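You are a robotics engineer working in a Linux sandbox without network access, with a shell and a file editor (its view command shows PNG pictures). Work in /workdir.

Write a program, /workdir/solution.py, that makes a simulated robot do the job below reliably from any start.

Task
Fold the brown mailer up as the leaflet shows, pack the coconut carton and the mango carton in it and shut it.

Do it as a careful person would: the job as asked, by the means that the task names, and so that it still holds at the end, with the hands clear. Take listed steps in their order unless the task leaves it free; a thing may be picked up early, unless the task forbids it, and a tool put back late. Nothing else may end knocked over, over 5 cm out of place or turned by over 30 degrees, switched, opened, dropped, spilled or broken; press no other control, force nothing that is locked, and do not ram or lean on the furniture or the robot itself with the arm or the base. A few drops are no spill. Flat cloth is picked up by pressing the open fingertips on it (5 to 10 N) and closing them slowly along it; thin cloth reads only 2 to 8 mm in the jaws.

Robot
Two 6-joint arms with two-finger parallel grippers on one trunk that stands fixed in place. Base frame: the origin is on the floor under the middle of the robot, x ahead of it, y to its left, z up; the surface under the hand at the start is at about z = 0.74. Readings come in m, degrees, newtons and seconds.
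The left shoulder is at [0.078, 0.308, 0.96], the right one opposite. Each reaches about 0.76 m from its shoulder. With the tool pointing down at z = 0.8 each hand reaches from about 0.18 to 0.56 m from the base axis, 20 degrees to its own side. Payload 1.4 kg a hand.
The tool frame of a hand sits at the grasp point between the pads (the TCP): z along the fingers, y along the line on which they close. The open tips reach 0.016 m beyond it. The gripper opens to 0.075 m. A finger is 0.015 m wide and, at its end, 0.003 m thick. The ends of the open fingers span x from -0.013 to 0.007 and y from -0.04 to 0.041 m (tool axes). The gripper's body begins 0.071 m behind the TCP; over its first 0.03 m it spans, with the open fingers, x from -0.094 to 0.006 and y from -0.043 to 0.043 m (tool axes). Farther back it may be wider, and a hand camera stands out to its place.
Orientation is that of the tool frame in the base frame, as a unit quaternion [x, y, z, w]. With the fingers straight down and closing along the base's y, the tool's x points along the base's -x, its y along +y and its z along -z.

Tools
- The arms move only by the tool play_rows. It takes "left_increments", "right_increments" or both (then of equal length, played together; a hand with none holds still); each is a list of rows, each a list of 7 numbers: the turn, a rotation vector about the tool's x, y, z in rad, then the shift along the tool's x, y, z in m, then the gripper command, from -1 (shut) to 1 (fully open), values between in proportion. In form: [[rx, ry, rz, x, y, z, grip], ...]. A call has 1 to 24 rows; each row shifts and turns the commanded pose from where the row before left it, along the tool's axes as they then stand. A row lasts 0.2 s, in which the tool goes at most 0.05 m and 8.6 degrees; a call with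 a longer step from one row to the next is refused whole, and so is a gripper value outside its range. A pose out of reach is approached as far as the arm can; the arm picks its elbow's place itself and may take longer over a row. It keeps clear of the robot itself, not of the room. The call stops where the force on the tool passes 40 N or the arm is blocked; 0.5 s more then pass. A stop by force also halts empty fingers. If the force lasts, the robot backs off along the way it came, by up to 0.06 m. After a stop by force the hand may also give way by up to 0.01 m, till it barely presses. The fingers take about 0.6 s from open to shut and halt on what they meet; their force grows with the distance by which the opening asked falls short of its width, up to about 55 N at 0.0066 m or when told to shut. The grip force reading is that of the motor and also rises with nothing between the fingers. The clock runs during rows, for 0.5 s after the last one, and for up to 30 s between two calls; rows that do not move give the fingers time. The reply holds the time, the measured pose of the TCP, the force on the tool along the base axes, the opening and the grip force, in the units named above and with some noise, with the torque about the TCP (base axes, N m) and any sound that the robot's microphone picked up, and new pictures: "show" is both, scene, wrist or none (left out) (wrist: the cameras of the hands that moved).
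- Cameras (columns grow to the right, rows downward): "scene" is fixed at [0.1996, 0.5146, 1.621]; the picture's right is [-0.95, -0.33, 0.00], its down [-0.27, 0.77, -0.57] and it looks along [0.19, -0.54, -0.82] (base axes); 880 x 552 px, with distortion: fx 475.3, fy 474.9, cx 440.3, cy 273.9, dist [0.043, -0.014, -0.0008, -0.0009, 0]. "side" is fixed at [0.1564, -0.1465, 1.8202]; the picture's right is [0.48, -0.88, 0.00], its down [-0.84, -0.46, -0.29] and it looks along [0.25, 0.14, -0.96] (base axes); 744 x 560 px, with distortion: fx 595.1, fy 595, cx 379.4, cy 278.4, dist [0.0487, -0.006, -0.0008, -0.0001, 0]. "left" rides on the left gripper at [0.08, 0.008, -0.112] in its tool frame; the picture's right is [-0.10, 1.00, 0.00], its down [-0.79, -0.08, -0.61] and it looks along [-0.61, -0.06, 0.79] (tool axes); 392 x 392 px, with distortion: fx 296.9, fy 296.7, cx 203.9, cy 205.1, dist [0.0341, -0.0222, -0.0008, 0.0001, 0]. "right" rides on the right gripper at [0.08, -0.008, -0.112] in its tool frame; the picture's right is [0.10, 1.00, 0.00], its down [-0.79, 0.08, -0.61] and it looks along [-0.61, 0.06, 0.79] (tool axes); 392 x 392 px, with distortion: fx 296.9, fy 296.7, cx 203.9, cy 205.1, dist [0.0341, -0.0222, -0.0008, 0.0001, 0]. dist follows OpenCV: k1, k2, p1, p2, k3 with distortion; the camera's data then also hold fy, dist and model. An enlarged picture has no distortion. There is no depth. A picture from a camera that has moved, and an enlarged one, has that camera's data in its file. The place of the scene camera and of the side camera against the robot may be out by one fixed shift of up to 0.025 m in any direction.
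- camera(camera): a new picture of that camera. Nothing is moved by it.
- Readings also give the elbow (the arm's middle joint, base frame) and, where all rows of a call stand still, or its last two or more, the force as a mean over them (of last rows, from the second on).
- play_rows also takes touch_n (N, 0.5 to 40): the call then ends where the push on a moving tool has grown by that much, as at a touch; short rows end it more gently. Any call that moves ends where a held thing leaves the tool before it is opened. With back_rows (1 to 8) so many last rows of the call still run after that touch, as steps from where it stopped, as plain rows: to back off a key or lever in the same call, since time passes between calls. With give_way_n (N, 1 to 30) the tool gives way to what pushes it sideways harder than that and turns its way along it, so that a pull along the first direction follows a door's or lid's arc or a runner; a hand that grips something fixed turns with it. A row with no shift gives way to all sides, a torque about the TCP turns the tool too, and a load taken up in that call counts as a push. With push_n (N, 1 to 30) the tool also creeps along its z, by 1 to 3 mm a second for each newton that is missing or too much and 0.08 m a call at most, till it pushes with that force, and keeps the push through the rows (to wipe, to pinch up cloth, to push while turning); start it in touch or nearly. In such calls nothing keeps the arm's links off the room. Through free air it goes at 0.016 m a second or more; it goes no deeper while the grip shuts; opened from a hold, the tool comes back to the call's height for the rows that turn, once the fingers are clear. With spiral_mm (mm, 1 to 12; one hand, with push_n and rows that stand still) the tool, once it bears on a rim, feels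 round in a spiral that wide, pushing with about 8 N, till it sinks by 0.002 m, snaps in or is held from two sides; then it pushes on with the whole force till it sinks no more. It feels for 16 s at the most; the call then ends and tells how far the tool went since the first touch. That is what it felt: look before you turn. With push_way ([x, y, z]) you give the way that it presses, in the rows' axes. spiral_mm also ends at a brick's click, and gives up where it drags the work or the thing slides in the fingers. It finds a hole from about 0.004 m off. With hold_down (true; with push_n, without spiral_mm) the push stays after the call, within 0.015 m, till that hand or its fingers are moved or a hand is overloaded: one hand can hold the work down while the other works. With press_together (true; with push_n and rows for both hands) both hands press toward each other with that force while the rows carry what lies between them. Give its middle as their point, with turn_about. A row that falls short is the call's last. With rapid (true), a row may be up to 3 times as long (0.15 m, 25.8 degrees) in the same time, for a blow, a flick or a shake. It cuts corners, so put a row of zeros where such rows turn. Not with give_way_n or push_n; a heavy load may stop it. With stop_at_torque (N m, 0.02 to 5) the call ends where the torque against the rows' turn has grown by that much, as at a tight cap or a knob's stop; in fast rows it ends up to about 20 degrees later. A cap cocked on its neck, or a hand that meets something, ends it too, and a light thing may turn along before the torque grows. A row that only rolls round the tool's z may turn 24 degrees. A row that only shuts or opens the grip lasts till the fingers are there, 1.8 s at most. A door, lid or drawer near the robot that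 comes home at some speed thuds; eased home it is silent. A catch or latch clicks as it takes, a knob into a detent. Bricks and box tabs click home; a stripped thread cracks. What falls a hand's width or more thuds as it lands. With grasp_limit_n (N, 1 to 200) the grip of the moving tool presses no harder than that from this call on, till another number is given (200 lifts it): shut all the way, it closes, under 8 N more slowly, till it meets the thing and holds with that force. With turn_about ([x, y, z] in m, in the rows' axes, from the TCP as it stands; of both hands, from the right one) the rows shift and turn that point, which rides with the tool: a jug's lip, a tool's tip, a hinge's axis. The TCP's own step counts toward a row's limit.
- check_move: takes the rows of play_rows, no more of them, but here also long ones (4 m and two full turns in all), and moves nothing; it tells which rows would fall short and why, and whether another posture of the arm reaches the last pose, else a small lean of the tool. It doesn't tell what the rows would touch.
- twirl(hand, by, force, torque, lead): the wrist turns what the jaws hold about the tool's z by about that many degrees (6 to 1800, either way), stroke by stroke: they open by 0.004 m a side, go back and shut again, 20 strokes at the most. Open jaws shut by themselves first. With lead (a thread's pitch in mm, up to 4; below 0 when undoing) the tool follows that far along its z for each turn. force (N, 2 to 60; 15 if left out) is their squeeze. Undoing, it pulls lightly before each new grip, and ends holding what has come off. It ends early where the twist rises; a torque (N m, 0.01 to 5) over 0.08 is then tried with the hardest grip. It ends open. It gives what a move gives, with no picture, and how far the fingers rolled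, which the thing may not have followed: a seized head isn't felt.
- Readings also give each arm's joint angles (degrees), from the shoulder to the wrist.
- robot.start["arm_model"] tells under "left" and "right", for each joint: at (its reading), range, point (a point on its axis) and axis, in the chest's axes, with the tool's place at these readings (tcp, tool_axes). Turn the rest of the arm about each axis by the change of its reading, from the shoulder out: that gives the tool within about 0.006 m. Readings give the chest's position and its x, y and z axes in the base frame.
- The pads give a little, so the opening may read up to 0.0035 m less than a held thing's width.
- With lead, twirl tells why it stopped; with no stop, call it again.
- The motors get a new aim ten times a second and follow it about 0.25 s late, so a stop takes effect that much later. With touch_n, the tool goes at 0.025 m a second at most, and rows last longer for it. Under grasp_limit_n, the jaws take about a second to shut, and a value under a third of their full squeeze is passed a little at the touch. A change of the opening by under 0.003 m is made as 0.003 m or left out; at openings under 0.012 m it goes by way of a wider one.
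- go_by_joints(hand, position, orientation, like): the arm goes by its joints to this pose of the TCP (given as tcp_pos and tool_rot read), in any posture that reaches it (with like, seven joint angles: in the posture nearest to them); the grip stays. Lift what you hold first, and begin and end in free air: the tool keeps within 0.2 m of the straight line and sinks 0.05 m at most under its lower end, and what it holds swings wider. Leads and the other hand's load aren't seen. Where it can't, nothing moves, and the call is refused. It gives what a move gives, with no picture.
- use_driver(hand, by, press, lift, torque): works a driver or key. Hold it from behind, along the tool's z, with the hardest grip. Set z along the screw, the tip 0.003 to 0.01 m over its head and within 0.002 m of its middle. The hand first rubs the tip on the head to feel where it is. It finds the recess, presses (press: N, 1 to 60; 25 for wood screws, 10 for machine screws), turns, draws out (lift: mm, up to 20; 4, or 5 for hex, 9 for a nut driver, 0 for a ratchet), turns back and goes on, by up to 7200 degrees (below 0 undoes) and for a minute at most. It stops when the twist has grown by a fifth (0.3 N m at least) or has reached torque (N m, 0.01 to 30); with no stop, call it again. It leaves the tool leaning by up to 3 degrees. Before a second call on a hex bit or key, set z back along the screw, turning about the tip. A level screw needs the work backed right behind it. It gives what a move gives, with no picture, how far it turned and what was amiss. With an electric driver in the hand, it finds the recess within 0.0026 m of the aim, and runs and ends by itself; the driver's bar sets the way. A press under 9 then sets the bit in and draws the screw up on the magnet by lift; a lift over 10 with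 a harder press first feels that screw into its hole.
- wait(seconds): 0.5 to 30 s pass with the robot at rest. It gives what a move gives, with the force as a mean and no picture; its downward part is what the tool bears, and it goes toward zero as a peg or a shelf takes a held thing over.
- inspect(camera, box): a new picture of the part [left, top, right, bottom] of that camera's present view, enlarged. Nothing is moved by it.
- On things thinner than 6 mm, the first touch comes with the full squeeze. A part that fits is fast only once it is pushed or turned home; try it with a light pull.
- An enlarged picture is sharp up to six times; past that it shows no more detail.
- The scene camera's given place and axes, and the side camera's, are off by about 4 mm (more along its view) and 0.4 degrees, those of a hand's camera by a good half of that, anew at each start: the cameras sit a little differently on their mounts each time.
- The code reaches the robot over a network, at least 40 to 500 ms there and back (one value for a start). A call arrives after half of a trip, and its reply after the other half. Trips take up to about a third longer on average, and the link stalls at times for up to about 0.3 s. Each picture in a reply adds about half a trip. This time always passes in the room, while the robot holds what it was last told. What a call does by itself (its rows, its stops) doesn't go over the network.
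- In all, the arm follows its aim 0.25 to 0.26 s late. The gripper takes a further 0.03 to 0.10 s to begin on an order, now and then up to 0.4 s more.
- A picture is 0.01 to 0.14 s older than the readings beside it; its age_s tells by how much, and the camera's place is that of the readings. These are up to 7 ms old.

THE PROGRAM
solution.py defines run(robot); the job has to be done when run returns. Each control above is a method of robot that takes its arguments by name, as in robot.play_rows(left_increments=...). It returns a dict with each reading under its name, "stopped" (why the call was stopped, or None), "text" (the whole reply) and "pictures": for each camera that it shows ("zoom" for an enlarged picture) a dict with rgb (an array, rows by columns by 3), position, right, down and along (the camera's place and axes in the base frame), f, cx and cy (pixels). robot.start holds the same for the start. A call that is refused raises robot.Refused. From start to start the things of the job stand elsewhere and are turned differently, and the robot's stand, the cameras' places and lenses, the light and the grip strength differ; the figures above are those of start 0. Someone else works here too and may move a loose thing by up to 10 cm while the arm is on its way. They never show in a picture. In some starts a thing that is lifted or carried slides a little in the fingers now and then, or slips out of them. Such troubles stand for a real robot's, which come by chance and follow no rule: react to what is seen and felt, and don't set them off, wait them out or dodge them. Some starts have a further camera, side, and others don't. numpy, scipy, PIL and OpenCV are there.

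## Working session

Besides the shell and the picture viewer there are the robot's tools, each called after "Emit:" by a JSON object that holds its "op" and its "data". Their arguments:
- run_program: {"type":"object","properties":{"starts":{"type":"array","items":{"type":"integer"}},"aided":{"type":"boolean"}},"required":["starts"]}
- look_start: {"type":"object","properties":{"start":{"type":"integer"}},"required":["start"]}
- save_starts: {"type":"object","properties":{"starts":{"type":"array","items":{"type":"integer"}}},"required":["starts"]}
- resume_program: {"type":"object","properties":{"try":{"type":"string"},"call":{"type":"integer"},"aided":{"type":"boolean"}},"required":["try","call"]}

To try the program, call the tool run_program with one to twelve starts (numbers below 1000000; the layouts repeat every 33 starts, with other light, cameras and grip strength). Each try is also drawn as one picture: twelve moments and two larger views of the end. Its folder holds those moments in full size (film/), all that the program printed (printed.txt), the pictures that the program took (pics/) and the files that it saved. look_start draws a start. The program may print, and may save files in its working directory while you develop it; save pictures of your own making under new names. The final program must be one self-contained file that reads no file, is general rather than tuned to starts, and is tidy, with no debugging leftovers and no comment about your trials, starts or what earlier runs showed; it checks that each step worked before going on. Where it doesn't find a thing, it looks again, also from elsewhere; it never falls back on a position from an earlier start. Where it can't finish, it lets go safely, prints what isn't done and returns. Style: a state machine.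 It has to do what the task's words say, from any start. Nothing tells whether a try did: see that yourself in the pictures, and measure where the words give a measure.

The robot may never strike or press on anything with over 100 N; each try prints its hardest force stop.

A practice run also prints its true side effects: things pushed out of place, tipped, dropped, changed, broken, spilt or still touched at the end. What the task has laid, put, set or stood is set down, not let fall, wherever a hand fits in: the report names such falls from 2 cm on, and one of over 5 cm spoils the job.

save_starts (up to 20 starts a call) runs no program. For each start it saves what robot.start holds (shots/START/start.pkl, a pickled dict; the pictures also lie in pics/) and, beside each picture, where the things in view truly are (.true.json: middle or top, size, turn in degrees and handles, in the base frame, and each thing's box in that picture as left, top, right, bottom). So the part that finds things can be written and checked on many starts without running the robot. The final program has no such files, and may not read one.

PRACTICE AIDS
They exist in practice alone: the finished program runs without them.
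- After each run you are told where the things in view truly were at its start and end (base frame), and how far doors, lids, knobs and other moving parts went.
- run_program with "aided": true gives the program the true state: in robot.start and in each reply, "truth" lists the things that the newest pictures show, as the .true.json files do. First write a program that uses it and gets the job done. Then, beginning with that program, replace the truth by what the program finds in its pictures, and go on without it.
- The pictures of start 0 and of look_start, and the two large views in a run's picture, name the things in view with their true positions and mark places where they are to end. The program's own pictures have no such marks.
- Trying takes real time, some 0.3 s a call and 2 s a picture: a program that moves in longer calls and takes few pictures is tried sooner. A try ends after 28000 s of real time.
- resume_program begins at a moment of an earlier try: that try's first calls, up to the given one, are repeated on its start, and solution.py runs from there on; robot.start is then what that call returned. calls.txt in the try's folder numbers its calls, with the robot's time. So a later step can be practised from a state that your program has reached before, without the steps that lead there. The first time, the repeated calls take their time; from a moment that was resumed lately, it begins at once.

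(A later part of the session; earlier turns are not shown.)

View /tmp/a.png

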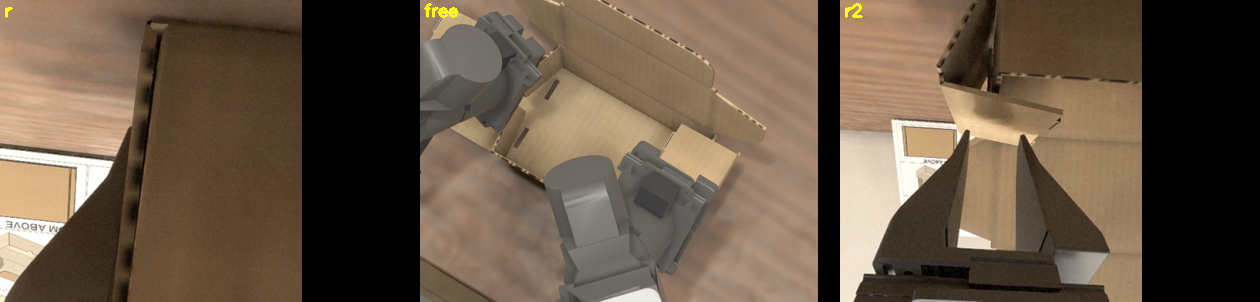

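```bash
cd /workdir; ls; wc -l src/*.py dev/*.py; cat src/a_base.py
```

```text
dev
pics
runs
shots
solution.py
src
start0
  320 src/a_base.py
  200 src/b_see.py
  131 src/c_fold.py
  209 src/d_job.py
    8 dev/build.py
   52 dev/dry.py
   89 dev/geo.py
  121 dev/harness.py
  104 dev/lib0.py
  110 dev/model.py
   12 dev/sheet.py
   18 dev/util.py
   69 dev/wfit.py
 1443 total
"""Fold a roll-end mailer from its flat blank, pack two cartons in it and shut it.

Lengths are in mm and angles in degrees. "World" is the base frame with z counted
from the table top. The mailer's own frame has u to its right, v toward its lid, z up.
"""
import cv2
import numpy as np
from scipy.ndimage import map_coordinates
from scipy.optimize import least_squares
from scipy.spatial.transform import Rotation

TABLE = np.array([0.0, 0.0, 740.0])
UP = np.array([0.0, 0.0, 1.0])
FINGER = 16.0           # fingertips beyond the TCP
OPEN = 75.0             # widest opening of the jaws


class Failed(Exception):
    """A step could not be done."""


# ---------------------------------------------------------------- geometry

def sind(a):
    return np.sin(np.radians(a))


def cosd(a):
    return np.cos(np.radians(a))


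def wrap(a):
    return (a + 180.0) % 360.0 - 180.0


def unit(v):
    v = np.asarray(v, float)
    return v / np.linalg.norm(v)


def rotation(vector):
    return Rotation.from_rotvec(vector).as_matrix()


def rotvec(matrix):
    return Rotation.from_matrix(matrix).as_rotvec()


def spin(axis, angle):
    return rotation(unit(axis) * np.radians(angle))


def heading(azimuth):
    return np.array([cosd(azimuth), sind(azimuth), 0.0])


def attitude(camera, lean=0.0, toward=0.0):
    """Tool axes: fingers down with the hand's camera at one azimuth, then leant toward another."""
    x = heading(camera)
    upright = np.stack([x, np.cross(-UP, x), -UP], axis=1)
    return spin(heading(toward + 90), lean) @ upright


class Frame:
    """A place on the table and a turn about the vertical."""

    def __init__(self, x, y, yaw):
        self.x, self.y, self.yaw = float(x), float(y), float(wrap(yaw))
        self.origin = np.array([self.x, self.y, 0.0])
        self.axes = spin(UP, yaw)

    def world(self, points):
        return self.origin + np.asarray(points, float) @ self.axes.T

    def local(self, points):
        return (np.asarray(points, float) - self.origin) @ self.axes


# ---------------------------------------------------------------- arms

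JOINT_RANGE = np.array([[-148, 173], [-88, 118], [2, 175], [-88, 88], [2, 178], [-118, 118]], float)
JOINT_FRICTION = np.radians([0.1, 0.2, 0.15, 0.5, 0.35, 0.5])
JOINT_STIFFNESS = np.array([350, 500, 500, 17, 11, 8.0])    # N m per rad
STIFFNESS = 1.8         # N per mm that a hand is commanded into the table
LINK_MASS = (1.0, 0.9, 0.45, 0.35, 0.7)
LENS = np.array([80.0, 0.0, -128.0])    # hand camera from the fingertips, tool axes
# Spread of the unknowns in an arm's error model: joint offsets, sag of four joints under
# their load, shift and tilt of the arm's mount, turn and shift of the camera's mount.
ARM_SPREAD = np.array([0.05] * 6 + [0.002, 0.002, 0.015, 0.02] + [10, 6, 5] + [0.012] * 2
                      + [0.006] * 3 + [2.0] * 3)
ARM_TERMS = 15


def posture(side, tip, axes):
    """The joints (point, axis) of an arm that holds this pose, and its room to the nearest limit."""
    upper, fore = 264.0, 252.2
    base = np.array([60.0, -300.0 * side, 220.0])
    along = axes[:, 2]
    wrist = tip - axes @ [44.0, 0.0, 165.7 + FINGER]
    azimuth = np.degrees(np.arctan2(*(wrist - base)[1::-1]))
    out, across = heading(azimuth), heading(azimuth + 90)

    def ray(angle):
        return out * sind(angle) + UP * cosd(angle)

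    pitch = np.degrees(np.arctan2(along @ out, along[2])) % 360
    zero_x = np.cross(across, ray(pitch))
    roll = np.degrees(np.arctan2(axes[:, 0] @ np.cross(along, zero_x), axes[:, 0] @ zero_x))
    shoulder, knuckle = base + 20 * out, wrist - 74 * ray(pitch)
    span = knuckle - shoulder
    reach = np.linalg.norm(span)
    bend = np.degrees(np.arccos(np.clip((reach ** 2 - upper ** 2 - fore ** 2) / (2 * upper * fore), -1, 1)))
    lift = np.degrees(np.arctan2(span @ out, span[2]) - np.arctan2(fore * sind(bend), upper + fore * cosd(bend)))
    angles = np.array([azimuth * side, lift, bend + 13.8, pitch - lift - bend - 13.8,
                       np.degrees(np.arccos(np.clip(along @ across, -1, 1))), roll])
    room = min((angles - JOINT_RANGE[:, 0]).min(), (JOINT_RANGE[:, 1] - angles).min(),
               (upper + fore - reach) / 2)
    joints = [(base, UP), (shoulder, across), (shoulder + upper * ray(lift), across),
              (knuckle, across), (wrist, ray(pitch - 90)), (wrist, along)]
    return joints, room


def error_terms(side, tip, axes):
    """How each unknown of the error model turns (rad) and shifts the hand at its fingertips."""
    joints, _ = posture(side, tip, axes)

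    def twist(point, axis):
        return np.r_[axis, np.cross(axis, tip - point)]

    points = [point for point, _ in joints[1:5]]
    centres = [(a + b) / 2 for a, b in zip(points, points[1:])] + [points[3], points[3] + 70 * axes[:, 2]]
    terms = [twist(*joint) for joint in joints]
    for j in range(1, 5):
        point, axis = joints[j]
        load = sum(np.cross(c - point, -9.8e-3 * m * UP) @ axis
                   for m, c in list(zip(LINK_MASS, centres))[j - 1:])
        terms.append(terms[j] * load)
    terms += [np.r_[0, 0, 0, e] for e in np.eye(3)]
    terms += [twist(joints[0][0], e) for e in np.eye(3)[:2]]
    terms += [twist(tip + axes @ LENS, e) for e in axes.T]
    terms += [np.r_[0, 0, 0, e] for e in axes.T]
    return np.array(terms).T


def joint_steps(side, pose, change):
    """The joints' turns that make a small change of a pose; damped, for an arm near full stretch."""
    scale = np.array([200, 200, 200, 1, 1, 1])
    joints = scale[:, None] * error_terms(side, *pose)[:, :6]
    return np.linalg.solve(joints.T @ joints + 50 * np.eye(6), joints.T @ (scale * change))


def difference(pose, other):
    """The turn (rad) and shift that take one pose (tip, axes) to another."""
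    return np.r_[rotvec(other[1] @ pose[1].T), other[0] - pose[0]]


def displaced(pose, change):
    return pose[0] + change[3:], rotation(change[:3]) @ pose[1]


class Link:
    """The robot and its latest readings."""

    def __init__(self, robot):
        self.robot = robot
        self.readings = dict(robot.start)

    def call(self, name, **arguments):
        reply = getattr(self.robot, name)(**arguments)
        self.readings.update(reply)
        return reply

    def play(self, rows, **options):
        """Plays each arm's rows together; tells whether they were stopped."""
        for first in range(0, len(next(iter(rows.values()))), 24):
            reply = self.call("play_rows", **options,
                              **{arm.name + "_increments": each[first:first + 24] for arm, each in rows.items()})
            for arm in rows:
                if reply["stopped"] or arm.name + " hand out of reach" in reply["text"]:
                    arm.stay()
                    return True
        return False


class Arm:
    """One arm, moved by the true place of the point between its fingertips.

    The aim is the pose that it should read. The pose sent leads the aim by what each
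    soft joint loses: a steady part, learnt in free air, and its friction."""

    def __init__(self, link, name):
        self.link, self.name = link, name
        self.side = 1 if name == "right" else -1
        self.model = np.zeros(len(ARM_SPREAD))
        self.steady, self.friction = np.zeros(6), np.zeros(6)
        self.aim = self.sent = self.reading()
        self.opening = self.gap()

    def reading(self):
        axes = Rotation.from_quat(self.link.readings[self.name + "_tool_rot"]).as_matrix()
        tcp = np.array(self.link.readings[self.name + "_tcp_pos"]) * 1000 - TABLE
        return tcp + FINGER * axes[:, 2], axes

    def gap(self):
        return self.link.readings[self.name + "_finger_gap"] * 1000

    def force(self):
        return np.array(self.link.readings[self.name + "_contact_force"])

    def error(self, pose):
        return error_terms(self.side, *pose)[:, :ARM_TERMS] @ self.model[:ARM_TERMS]

    def as_read(self, pose):
        return displaced(pose, -self.error(displaced(pose, -self.error(pose))))

    def pose(self):
        return displaced(self.reading(), self.error(self.reading()))

    def target(self):
        return displaced(self.aim, self.error(self.aim))

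    def exerting(self, tip, axes, force):
        """The pose to aim at so that the fingertips, pushing with this force, come to lie here."""
        joints = error_terms(self.side, tip, axes)[:, :6]
        return displaced((tip, axes), joints @ (force @ joints[3:] / 1000 / JOINT_STIFFNESS))

    def room(self, tip, axes):
        return posture(self.side, *self.as_read((tip, axes)))[1]

    def stay(self):
        """Takes the pose where the arm has stopped as its aim."""
        self.aim = self.sent = self.reading()
        self.steady[:] = 0

    def stay_on_line(self, aim, sent, way, beyond=0.0):
        """The robot has ended a move along a line by itself, with its command so far beyond the hand."""
        tip = self.reading()[0]
        self.aim = aim[0] + way * ((tip - aim[0]) @ way), aim[1]
        self.sent = sent[0] + way * ((tip - sent[0]) @ way + beyond), sent[1]
        lead = difference(self.aim, (self.sent[0] - beyond * way, sent[1]))
        self.steady = joint_steps(self.side, self.aim, lead) - self.friction

    def lead(self, step):
        self.friction = np.clip(self.friction + 6 * step, -JOINT_FRICTION, JOINT_FRICTION)

    def miss(self):
        return np.linalg.norm(self.reading()[0] - self.aim[0])

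    def learn(self, most=25.0):
        """In free air, adds what lies between the hand and its aim to the steady lead."""
        step = joint_steps(self.side, self.aim, difference(self.reading(), self.aim))
        step *= min(0.85, most / (self.miss() + 1e-6))
        self.steady += step
        self.lead(step)

    def row(self, aim):
        joints = error_terms(self.side, *aim)[:, :6]
        self.lead(joint_steps(self.side, aim, difference(self.aim, aim)))
        change = difference(self.sent, displaced(aim, joints @ (self.steady + self.friction)))
        change /= max(1.0, np.linalg.norm(change[:3]) / 0.145, np.linalg.norm(change[3:]) / 47)
        (tip, axes), (next_tip, next_axes) = self.sent, displaced(self.sent, change)
        self.aim, self.sent = aim, (next_tip, next_axes)
        shift = axes.T @ (next_tip - tip - FINGER * (next_axes[:, 2] - axes[:, 2])) / 1000
        grip = np.clip(2 * self.opening / OPEN - 1, -1, 1)
        return [float(value) for value in (*rotvec(axes.T @ next_axes), *shift, grip)]

    def rows(self, way, step, count=None):
        """Rows through the poses (tip, axes, opening) of a way, at most step mm each."""
        rows = []
        pose = self.target()
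        for *next_pose, opening in way:
            change, first = difference(pose, next_pose), self.opening
            parts = count or int(max(np.linalg.norm(change[3:]) / step, np.linalg.norm(change[:3]) / 0.12) + 0.999) or 1
            for share in np.arange(1, parts + 1) / parts:
                self.opening = first + share * (opening - first)
                rows.append(self.row(self.as_read(displaced(pose, share * change))))
            pose = next_pose
        return rows

    def rest_rows(self, count):
        return [self.row(self.aim) for _ in range(count)]

    def play(self, rows, **options):
        return self.link.play({self: rows}, **options)

    def follow(self, way, step=30.0, rest=0, **options):
        return self.play(self.rows(way, step) + self.rest_rows(rest), **options)

    def move(self, tip=None, axes=None, opening=None, **options):
        now_tip, now_axes = self.target()
        return self.follow([(now_tip if tip is None else np.asarray(tip, float),
                             now_axes if axes is None else axes,
                             self.opening if opening is None else opening)], **options)

    def shift(self, by, **options):
        return self.move(self.target()[0] + by, **options)

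    def settle(self, within=1.2):
        """Corrects a small miss; a larger one that stays means that something is in the way."""
        steady = self.steady.copy()
        for _ in range(3):
            if self.miss() < within and np.linalg.norm(difference(self.reading(), self.aim)[:3]) < 0.015:
                return
            self.learn(4.0)
            self.play(self.rest_rows(2))
        if self.miss() > 5:
            self.steady = steady
            raise Failed(f"something is in the {self.name} hand's way")

    def touch(self, by, force=4.0):
        """Goes slowly by so much, or until it meets something."""
        aim, sent = self.aim, self.sent
        met = self.shift(by, step=5.0, touch_n=force)
        if met:
            self.stay_on_line(aim, sent, unit(by))
        return met

    def hold_down(self, force):
        self.play(self.rest_rows(5), push_n=force, hold_down=True, push_way=(-self.sent[1][2]).tolist())
        self.stay_on_line(self.aim, self.sent, -UP, force / STIFFNESS)
```

```bash
cd /workdir; cat src/c_fold.py src/d_job.py
```

```text
# ---------------------------------------------------------------- the mailer's creases

HINGE_Z = CARD / 2
WALL_V, WALL = 56.5, 63.5           # creases of the front and back wall; their height
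EAR_U, EAR = 89.5, 53.0             # creases of the ears; their length
SIDE_U, SIDE = 93.2, 63.1           # creases of the outer side walls; their height
RIM, INNER = 6.7, 62.0              # width of a side wall's top; height of the inner wall
RIGHT, BACK = np.eye(3)[:2]


class Crease:
    """A fold line: a point on it, the way its flap lies at 0 degrees, and the way it rises."""

    def __init__(self, point, out, rise):
        self.point, self.out, self.rise = (np.array(each, float) for each in (point, out, rise))

    def along(self, angle):
        return self.out * cosd(angle) + self.rise * sind(angle)

    def at(self, radius, angle, behind=0.0):
        """A point so far out on the flap, and so far behind its middle plane."""
        return self.point + radius * self.along(angle) - behind * self.along(angle + 90)

    def beside(self, angle, radius, u):
        """The crease of a flap on this one's side edge."""
        return Crease([u, *self.at(radius, angle)[1:]], RIGHT, self.along(angle + 90))

    def astride(self, angle, camera):
        """Tool axes that point down this flap, with the camera toward one end of the crease."""
        z, x = -self.along(angle), np.cross(self.out, self.rise)
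        x = x * np.sign(x @ camera)
        return np.stack([x, np.cross(z, x), z], axis=1)


FRONT_WALL = Crease([0, -WALL_V, HINGE_Z], -BACK, UP)
BACK_WALL = Crease([0, WALL_V, HINGE_Z], BACK, UP)
OUTER_WALL = Crease([SIDE_U, 0, HINGE_Z], RIGHT, UP)
INNER_WALL = Crease([SIDE_U + SIDE + RIM, 0, HINGE_Z], RIGHT, UP)


def inner_wall(outer, rim, v):
    """The inner wall's crease, with the outer wall at one angle and its top at another to it."""
    point = OUTER_WALL.at(SIDE, outer) + RIM * OUTER_WALL.along(outer + rim)
    return Crease(point + v * BACK, RIGHT, UP)


def arc(first, last, step=8.0):
    return np.linspace(first, last, int(abs(last - first) / step) + 2)


class Hand:
    """An arm in the mailer's frame, mirrored so that u grows toward that arm's own side."""

    def __init__(self, arm, box):
        self.arm, self.box = arm, box
        self.mirror = np.array([arm.side, 1.0, 1.0])

    def vector(self, direction):
        return self.box.axes @ (self.mirror * direction)

    def pose(self, point, axes, opening=0.0, finger=None, force=None):
        """The pose with the fingertips at a point; with finger, only the one on that side."""
        x, z = self.vector(axes[:, 0]), self.vector(axes[:, 2])
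        y = np.cross(z, x)
        tip = self.box.world(self.mirror * point)
        if finger is not None:
            tip = tip - y * np.sign(y @ self.vector(finger)) * opening / 2
        pose = tip, np.stack([x, y, z], axis=1)
        return *(pose if force is None else self.arm.exerting(*pose, self.vector(force))), opening

    def place(self, finger=None):
        """Where the fingertips are; with finger, only the one on that side."""
        tip, axes = self.arm.pose()
        if finger is not None:
            tip = tip + axes[:, 1] * np.sign(axes[:, 1] @ self.vector(finger)) * self.arm.gap() / 2
        return self.mirror * self.box.local(tip)

    def axes(self):
        x, _, z = (self.mirror[:, None] * (self.box.axes.T @ self.arm.target()[1])).T
        return np.stack([x, np.cross(z, x), z], axis=1)

    def go(self, point, axes, opening=0.0, finger=None, **options):
        return self.arm.follow([self.pose(point, axes, opening, finger)], **options)

    def arrive(self, way, within=1.5):
        """Goes to the first pose in free air, then exactly to the last."""
        self.arm.follow(way[:1], step=40, rest=1)
        self.arm.learn()
        self.arm.follow(way[1:], step=20, rest=1)
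        self.arm.settle(within)

    def come_down(self, point, axes, opening=0.0, finger=None, over=95.0):
        self.arrive([self.pose([*point[:2], z], axes, opening, finger) for z in (max(over, point[2]), point[2])])

    def rise(self, to=100.0):
        self.arm.shift(UP * max(0.0, to - self.place()[2]))

    def feel(self, point, axes, opening=0.0, finger=None):
        """Sets a fingertip down on what lies flat at a point; tells at what height that is."""
        self.go(np.array(point) - 5 * UP, axes, opening, finger, step=4, rest=2)
        return self.place(finger)[2]

    def press(self, u, v, axes, force=23.0):
        """Holds the mailer's floor down with the closed fingertips."""
        self.come_down([u, v, 14], axes)
        level = self.feel([u, v, CARD], axes)
        self.arm.follow([self.pose([u, v, level], axes, force=-0.8 * force * UP)], step=4)
        self.arm.hold_down(force)

    def peel(self, crease, length, axes, push, height, opening=32.0):
        """Bends a flap up off the table by the friction of one finger's pad, pressed against its edge."""
        self.come_down(crease.at(length + 6, 0, -10), axes, opening, crease.out, over=40)
        level = self.feel(crease.at(length + 6, 0, HINGE_Z), axes, opening, crease.out) - HINGE_Z - 1.5
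        way = [(length + 3, 0), (length - 15, 0)]
        way += [(np.sqrt(length ** 2 - lift ** 2) - push, lift) for lift in (1, 3, 5, 7, *np.arange(9, height + 1, 3))]
        self.arm.follow([self.pose(crease.at(radius, 0, -level - lift), axes, opening, crease.out)
                         for radius, lift in way], step=4, rest=4)

    def scoop(self, crease, length, angle, camera, opening=32.0):
        """Gets one finger under a flap that stands a little open, and swings it up between the jaws."""
        axes = crease.astride(min(angle, 52), camera)
        self.go(crease.at(length + 14, 0, -18), self.axes(), opening, crease.out, step=12)
        self.come_down(crease.at(length + 8, 0, -10), axes, opening, crease.out, over=12)
        level = self.feel(crease.at(length + 8, 0, 0), axes, opening, crease.out) - HINGE_Z
        way = [self.pose(crease.at(radius, 0, -level - lift), axes, opening, crease.out)
               for radius, lift in ((length + 4, 1.5), (length - 12, 1.5))]
        way += [self.pose(crease.at(length - 14, a, 1), crease.astride(max(a, 52), camera), opening, crease.out)
                for a in arc(10, angle)]
        self.arm.follow(way, step=6)


# ---------------------------------------------------------------- the job

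class Job:
    def __init__(self, robot):
        self.link = Link(robot)
        self.arms = [Arm(self.link, "left"), Arm(self.link, "right")]
        self.box = None

    def hands(self, side=1):
        """The hand of that side, and the other."""
        left, right = (Hand(arm, self.box) for arm in self.arms)
        return (right, left) if side > 0 else (left, right)

    def park(self, arm):
        tip = arm.target()[0]
        arm.move([*tip[:2], max(tip[2], 150)])
        arm.move([300, -400 * arm.side, 200], attitude(180), step=45)

    def wrist_view(self, arm):
        picture = self.link.call("camera", camera=arm.name)["pictures"][arm.name]
        view = View(picture)
        tip, axes = arm.reading()
        view.hide(tip + hand_shape(arm.gap()) @ axes.T, 9)
        return view

    def calibrate(self, doubt=20.0):
        calibration = Calibration(self.arms, self.box, doubt)
        for side in (-1, 1):
            for u, v, z, camera, lean, toward in (
                    (110, 0, 130, 270, 0, 0), (30, -110, 70, 0, 12, 270), (40, -10, 70, 0, 15, 270),
                    (100, -50, 60, 0, 45, 0), (130, 85, 60, 270, 12, 0), (90, 30, 70, 270, 40, 275),
                    (215, 0, 60, 270, 12, 0), (130, 0, 80, 270, 60, 345), (80, 0, 70, 270, 25, 270),
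                    (20, 30, 80, 315, 0, 0)):
                hand = self.hands(side)[0]
                hand.go([u, v, z], attitude(camera, lean, toward), OPEN, rest=2)
                calibration.add(hand.arm, self.wrist_view(hand.arm))
                self.box = calibration.frame
            self.park(hand.arm)

    def start_front_wall(self):
        """Peels up the right front ear and lifts the front wall by it."""
        hand, holder = self.hands(1)
        holder.press(22, 28, attitude(270, 22, 0))
        ear, axes = FRONT_WALL.beside(0, 26, EAR_U), attitude(270, 14, 0)
        hand.go(ear.at(45, 0, -100), axes, 32, step=40)
        hand.peel(ear, EAR, axes, 25, 30)

        def pose(angle, opening, radius=26):
            ear = FRONT_WALL.beside(angle, 38, EAR_U)
            return hand.pose(ear.at(radius, 52), ear.astride(52, FRONT_WALL.along(angle)), opening)

        hand.scoop(ear, EAR, 52, -BACK)
        hand.arm.follow([pose(0, 12)], step=5)
        hand.arm.follow([pose(0, 0)], rest=3)
        hand.arm.follow([pose(angle, 0) for angle in arc(0, 36, 4)], rest=5)
        hand.arm.follow([pose(angle, 0) for angle in arc(36, 17, 6)] + [pose(17, 24)] * 2 + [pose(17, 24, 75)], step=12)
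        hand.rise(70)

    def bend_front_wall(self, rest, over, dwell):
        """Pushes the front wall from its rest to an angle with one finger's pad."""
        hand, holder = self.hands(1)
        crease = Crease([24, -WALL_V, HINGE_Z], -BACK, UP)

        def pose(angle, load=1.0, clear=0.0):
            axes = spin(RIGHT, 14) @ attitude(0, 36, 0)
            tip = crease.at(WALL, angle, 1) - 10 * crease.along(76) if angle < 76 else crease.at(WALL - 10, angle, 1)
            force = 4.5 * crease.along(angle + 90) - np.interp(angle, (40, 76), (2, 0)) * crease.along(angle)
            tip[2] = max(tip[2], 5.5)
            return hand.pose(tip - clear * BACK, axes, np.interp(angle, (30, 90), (50, 30)), crease.out, load * force)

        tip, axes, opening = pose(rest, 0, 10)
        hand.arrive([(tip + (90 - tip[2]) * UP, axes, opening), (tip + 8 * UP, axes, opening)], 2.0)
        hand.arm.move(tip, step=4)
        for part in np.array_split(arc(rest, over), 5):
            hand.arm.follow([pose(angle) for angle in part], step=6)
        self.link.call("wait", seconds=dwell)
        hand.arm.follow([pose(angle, np.interp(angle, (over * 0.7, over), (0, 1))) for angle in arc(over, over * 0.5)], step=8)
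        hand.arm.shift(hand.vector([25, -4, 50]))

    def flatten_front_ear(self, wall):
        """Presses the bent ear flat again, near its foot, where that leaves the wall standing."""
        hand, holder = self.hands(1)
        ear, axes = FRONT_WALL.beside(wall, 13, EAR_U), attitude(270, 14, 0)
        hand.come_down(ear.at(42, 45), axes, over=60)
        hand.go(ear.at(42, 0, 4), axes, step=5, rest=12)
        hand.rise(70)

    def turn_front_ear(self, side, wall=85.0, over=150.0):
        """Pushes the ear round near its foot, where that doesn't tip the wall, far enough that it will stay."""
        hand, holder = self.hands(side)
        ear = FRONT_WALL.beside(wall, 8, EAR_U)

        def pose(angle, load=0.0):
            axes = attitude(np.interp(angle, (30, 150), (205, 250)), 17, np.interp(angle, (0, 90, 150), (295, 355, 385)))
            tip = ear.at(39, angle, np.interp(angle, (0, 70), (4.5, 7.5)))
            return hand.pose([*tip[:2], np.interp(angle, (60, 150), (9, 7))], axes, force=load * ear.along(angle + 90))

        tip, axes, _ = pose(-22)
        hand.arrive([(tip + 70 * UP - hand.vector(6 * BACK), axes, 0), (tip, axes, 0)], 2.0)
        for part in np.array_split(arc(0, over), 6):
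            hand.arm.follow([pose(angle, 2.2) for angle in part], step=8)
        self.link.call("wait", seconds=6)
        hand.arm.follow([pose(angle) for angle in arc(over - 10, 72, 15)], step=12)
        hand.rise(85)

    def turn_back_ear(self, side):
        """Turns the ear over like a page, far enough that it will stay upright."""
        hand, holder = self.hands(side)
        ear = BACK_WALL.beside(0, 30, EAR_U)
        hand.go(ear.at(45, 0, -100), attitude(270, 14, 0), 32, step=40)
        hand.peel(ear, EAR, attitude(270, 14, 0), 25, 30)
        hand.scoop(ear, EAR, 52, -BACK)

        def pose(angle, load):
            axes = attitude(270, np.interp(angle, (52, 85), (38, 12)), 0)
            return hand.pose(ear.at(44, angle, 1.3), axes, 32, RIGHT, load * ear.along(angle + 90))

        hand.arm.follow([pose(angle, 1.8) for angle in arc(56, 150)], step=8, rest=2)
        self.link.call("wait", seconds=6)
        hand.arm.follow([pose(angle, 0) for angle in arc(140, 80, 15)], step=12)
        hand.rise(85)

    def bend_side(self, side, bend=85.0):
        """Peels up a side strip and curls it over the ears, so that it stays half up."""
        hand, holder = self.hands(side)
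        flap, axes = inner_wall(0, 0, -5), attitude(270, 14, 0)
        hand.go(flap.at(50, 0, -100), axes, 32, step=40)
        hand.peel(flap, INNER, axes, 22, 48)
        hand.scoop(flap, INNER, 26, -BACK)

        def pose(outer, inner, load=1.2):
            flap = inner_wall(outer, inner / 2, np.interp(outer, (10, 50), (-5, -14)))
            lean = np.interp(outer + inner, (52, 90, 150), (38, 14, 22))
            axes = spin(RIGHT, np.interp(outer, (10, 45), (0, 28))) @ attitude(270, lean, 0)
            return hand.pose(flap.at(44, outer + inner, 1.3), axes, 32, RIGHT, load * flap.along(outer + inner + 90))

        for part in np.array_split(arc(4, 82, 6), 4):
            hand.arm.follow([pose(outer, np.interp(outer, (4, 40), (30, 55))) for outer in part], step=10)
        hand.arm.follow([pose(82, inner, 2.0) for inner in arc(60, bend)], step=8)
        self.link.call("wait", seconds=6)
        hand.arm.follow([pose(outer, outer * bend / 82, 0) for outer in arc(74, 38, 12)], step=15)
        hand.rise(140)

    def back_ear_pose(self, hand, angle, lean, opening=0.0, lift=0.0, press=0.0, ear=76):
        point = BACK_WALL.beside(angle, 40, EAR_U).at(31 + lift, ear)
        axes = spin(BACK_WALL.along(angle), 90 - ear) @ attitude(270, lean, 270)
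        return hand.pose(point, axes, opening, force=-press * UP)

    def turn_back_wall(self, start, end, lean):
        """The left hand takes the back wall by its ear and turns it up."""
        hand, holder = self.hands(-1)
        hand.arrive([self.back_ear_pose(hand, start, lean, 46, lift, ear=88) for lift in (55, 0)], 2.0)
        hand.arm.follow([self.back_ear_pose(hand, start, lean, opening) for opening in (14, 0)], step=4, rest=4, grasp_limit_n=200)
        for part in np.array_split(arc(start, end, 4), 3):
            hand.arm.follow([self.back_ear_pose(hand, angle, angle - start + lean) for angle in part], step=6)

    def raise_back_wall(self):
        hand, holder = self.hands(-1)
        start = 0
        while start < 33:
            end = start + 52
            self.turn_back_wall(start, end, 2)
            self.link.call("wait", seconds=6)
            rest = 0.63 * (end - 16)
            hand.arm.follow([self.back_ear_pose(hand, angle, angle - start + 2) for angle in arc(end, rest + 3)], step=8)
            hand.arm.follow([self.back_ear_pose(hand, rest + 3, rest - start + 5, 46, ear=ear) for ear in (76, 88)])
            start = rest
        self.turn_back_wall(start, 89, start - 37)
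        hand.arm.follow([self.back_ear_pose(hand, 89, 52, press=6)], step=4, rest=2)
        holder.rise(135)

    def roll_side(self, side):
        """One finger carries the inner wall over the ears and down; the other meets it outside the outer wall."""
        hand, holder = self.hands(side)
        axes = attitude(270, 28, 270)

        def pose(outer, inner, load, radius=46, behind=3.0):
            flap = inner_wall(outer, inner / 2, -14)
            tip = flap.at(radius, outer + inner, behind)
            opening = np.interp(inner, (100, 125), (OPEN, SIDE_U + 3 - tip[0]))
            return hand.pose(tip, axes, opening, -RIGHT, load * flap.along(outer + inner + 90))

        hand.arrive([pose(42, 35, 0, 85, 10), pose(42, 35, 0, 46, 10)], 3.0)
        for part in np.array_split(arc(50, 84), 2):
            hand.arm.follow([pose(outer, np.interp(outer, (50, 84), (42, 70)), 1.0) for outer in part], step=10)
        for part in np.array_split(arc(75, 165), 6):
            hand.arm.follow([pose(np.interp(inner, (100, 130), (84, 90)), inner, np.interp(inner, (110, 130), (2.0, 0))) for inner in part], step=6, grasp_limit_n=200)
        hand.arm.follow([hand.pose([SIDE_U - RIM / 2, -14, 17], axes)], rest=4)

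    def drag(self, spots, frames, force=7.0):
        """Slides the flat blank through the frames with each hand's fingertips pressed on a spot of it."""
        ways = {}
        for arm, spot in zip(self.arms, spots):
            axes = attitude(180 + 15 * arm.side)
            tips = [frame.world([*spot, 0]) for frame in frames]
            arm.follow([(tips[0] + 110 * UP, axes, 0.0)], step=40, rest=1)
            arm.learn()
            arm.move(tips[0] + 20 * UP, rest=1)
            arm.settle(2.0)
            arm.touch(-35 * UP)
            lag = 1.5 * force * unit(tips[-1] - tips[-2])
            tips = tips[:1] * 4 + tips[1:] + [tips[-1] + lag] * 3 + tips[-1:]
            ways[arm] = [(tip + arm.target()[0][2] * UP, axes, 0.0) for tip in tips]
        self.link.play({arm: arm.rows(way, 0, 1) for arm, way in ways.items()}, push_n=force)
        for arm in self.arms:
            arm.stay_on_line(arm.aim, arm.sent, -UP, force / STIFFNESS)
        self.link.play({arm: arm.rows([(way[-1][0] + 100 * UP, *way[-1][1:])], 0, 4) for arm, way in ways.items()})
```

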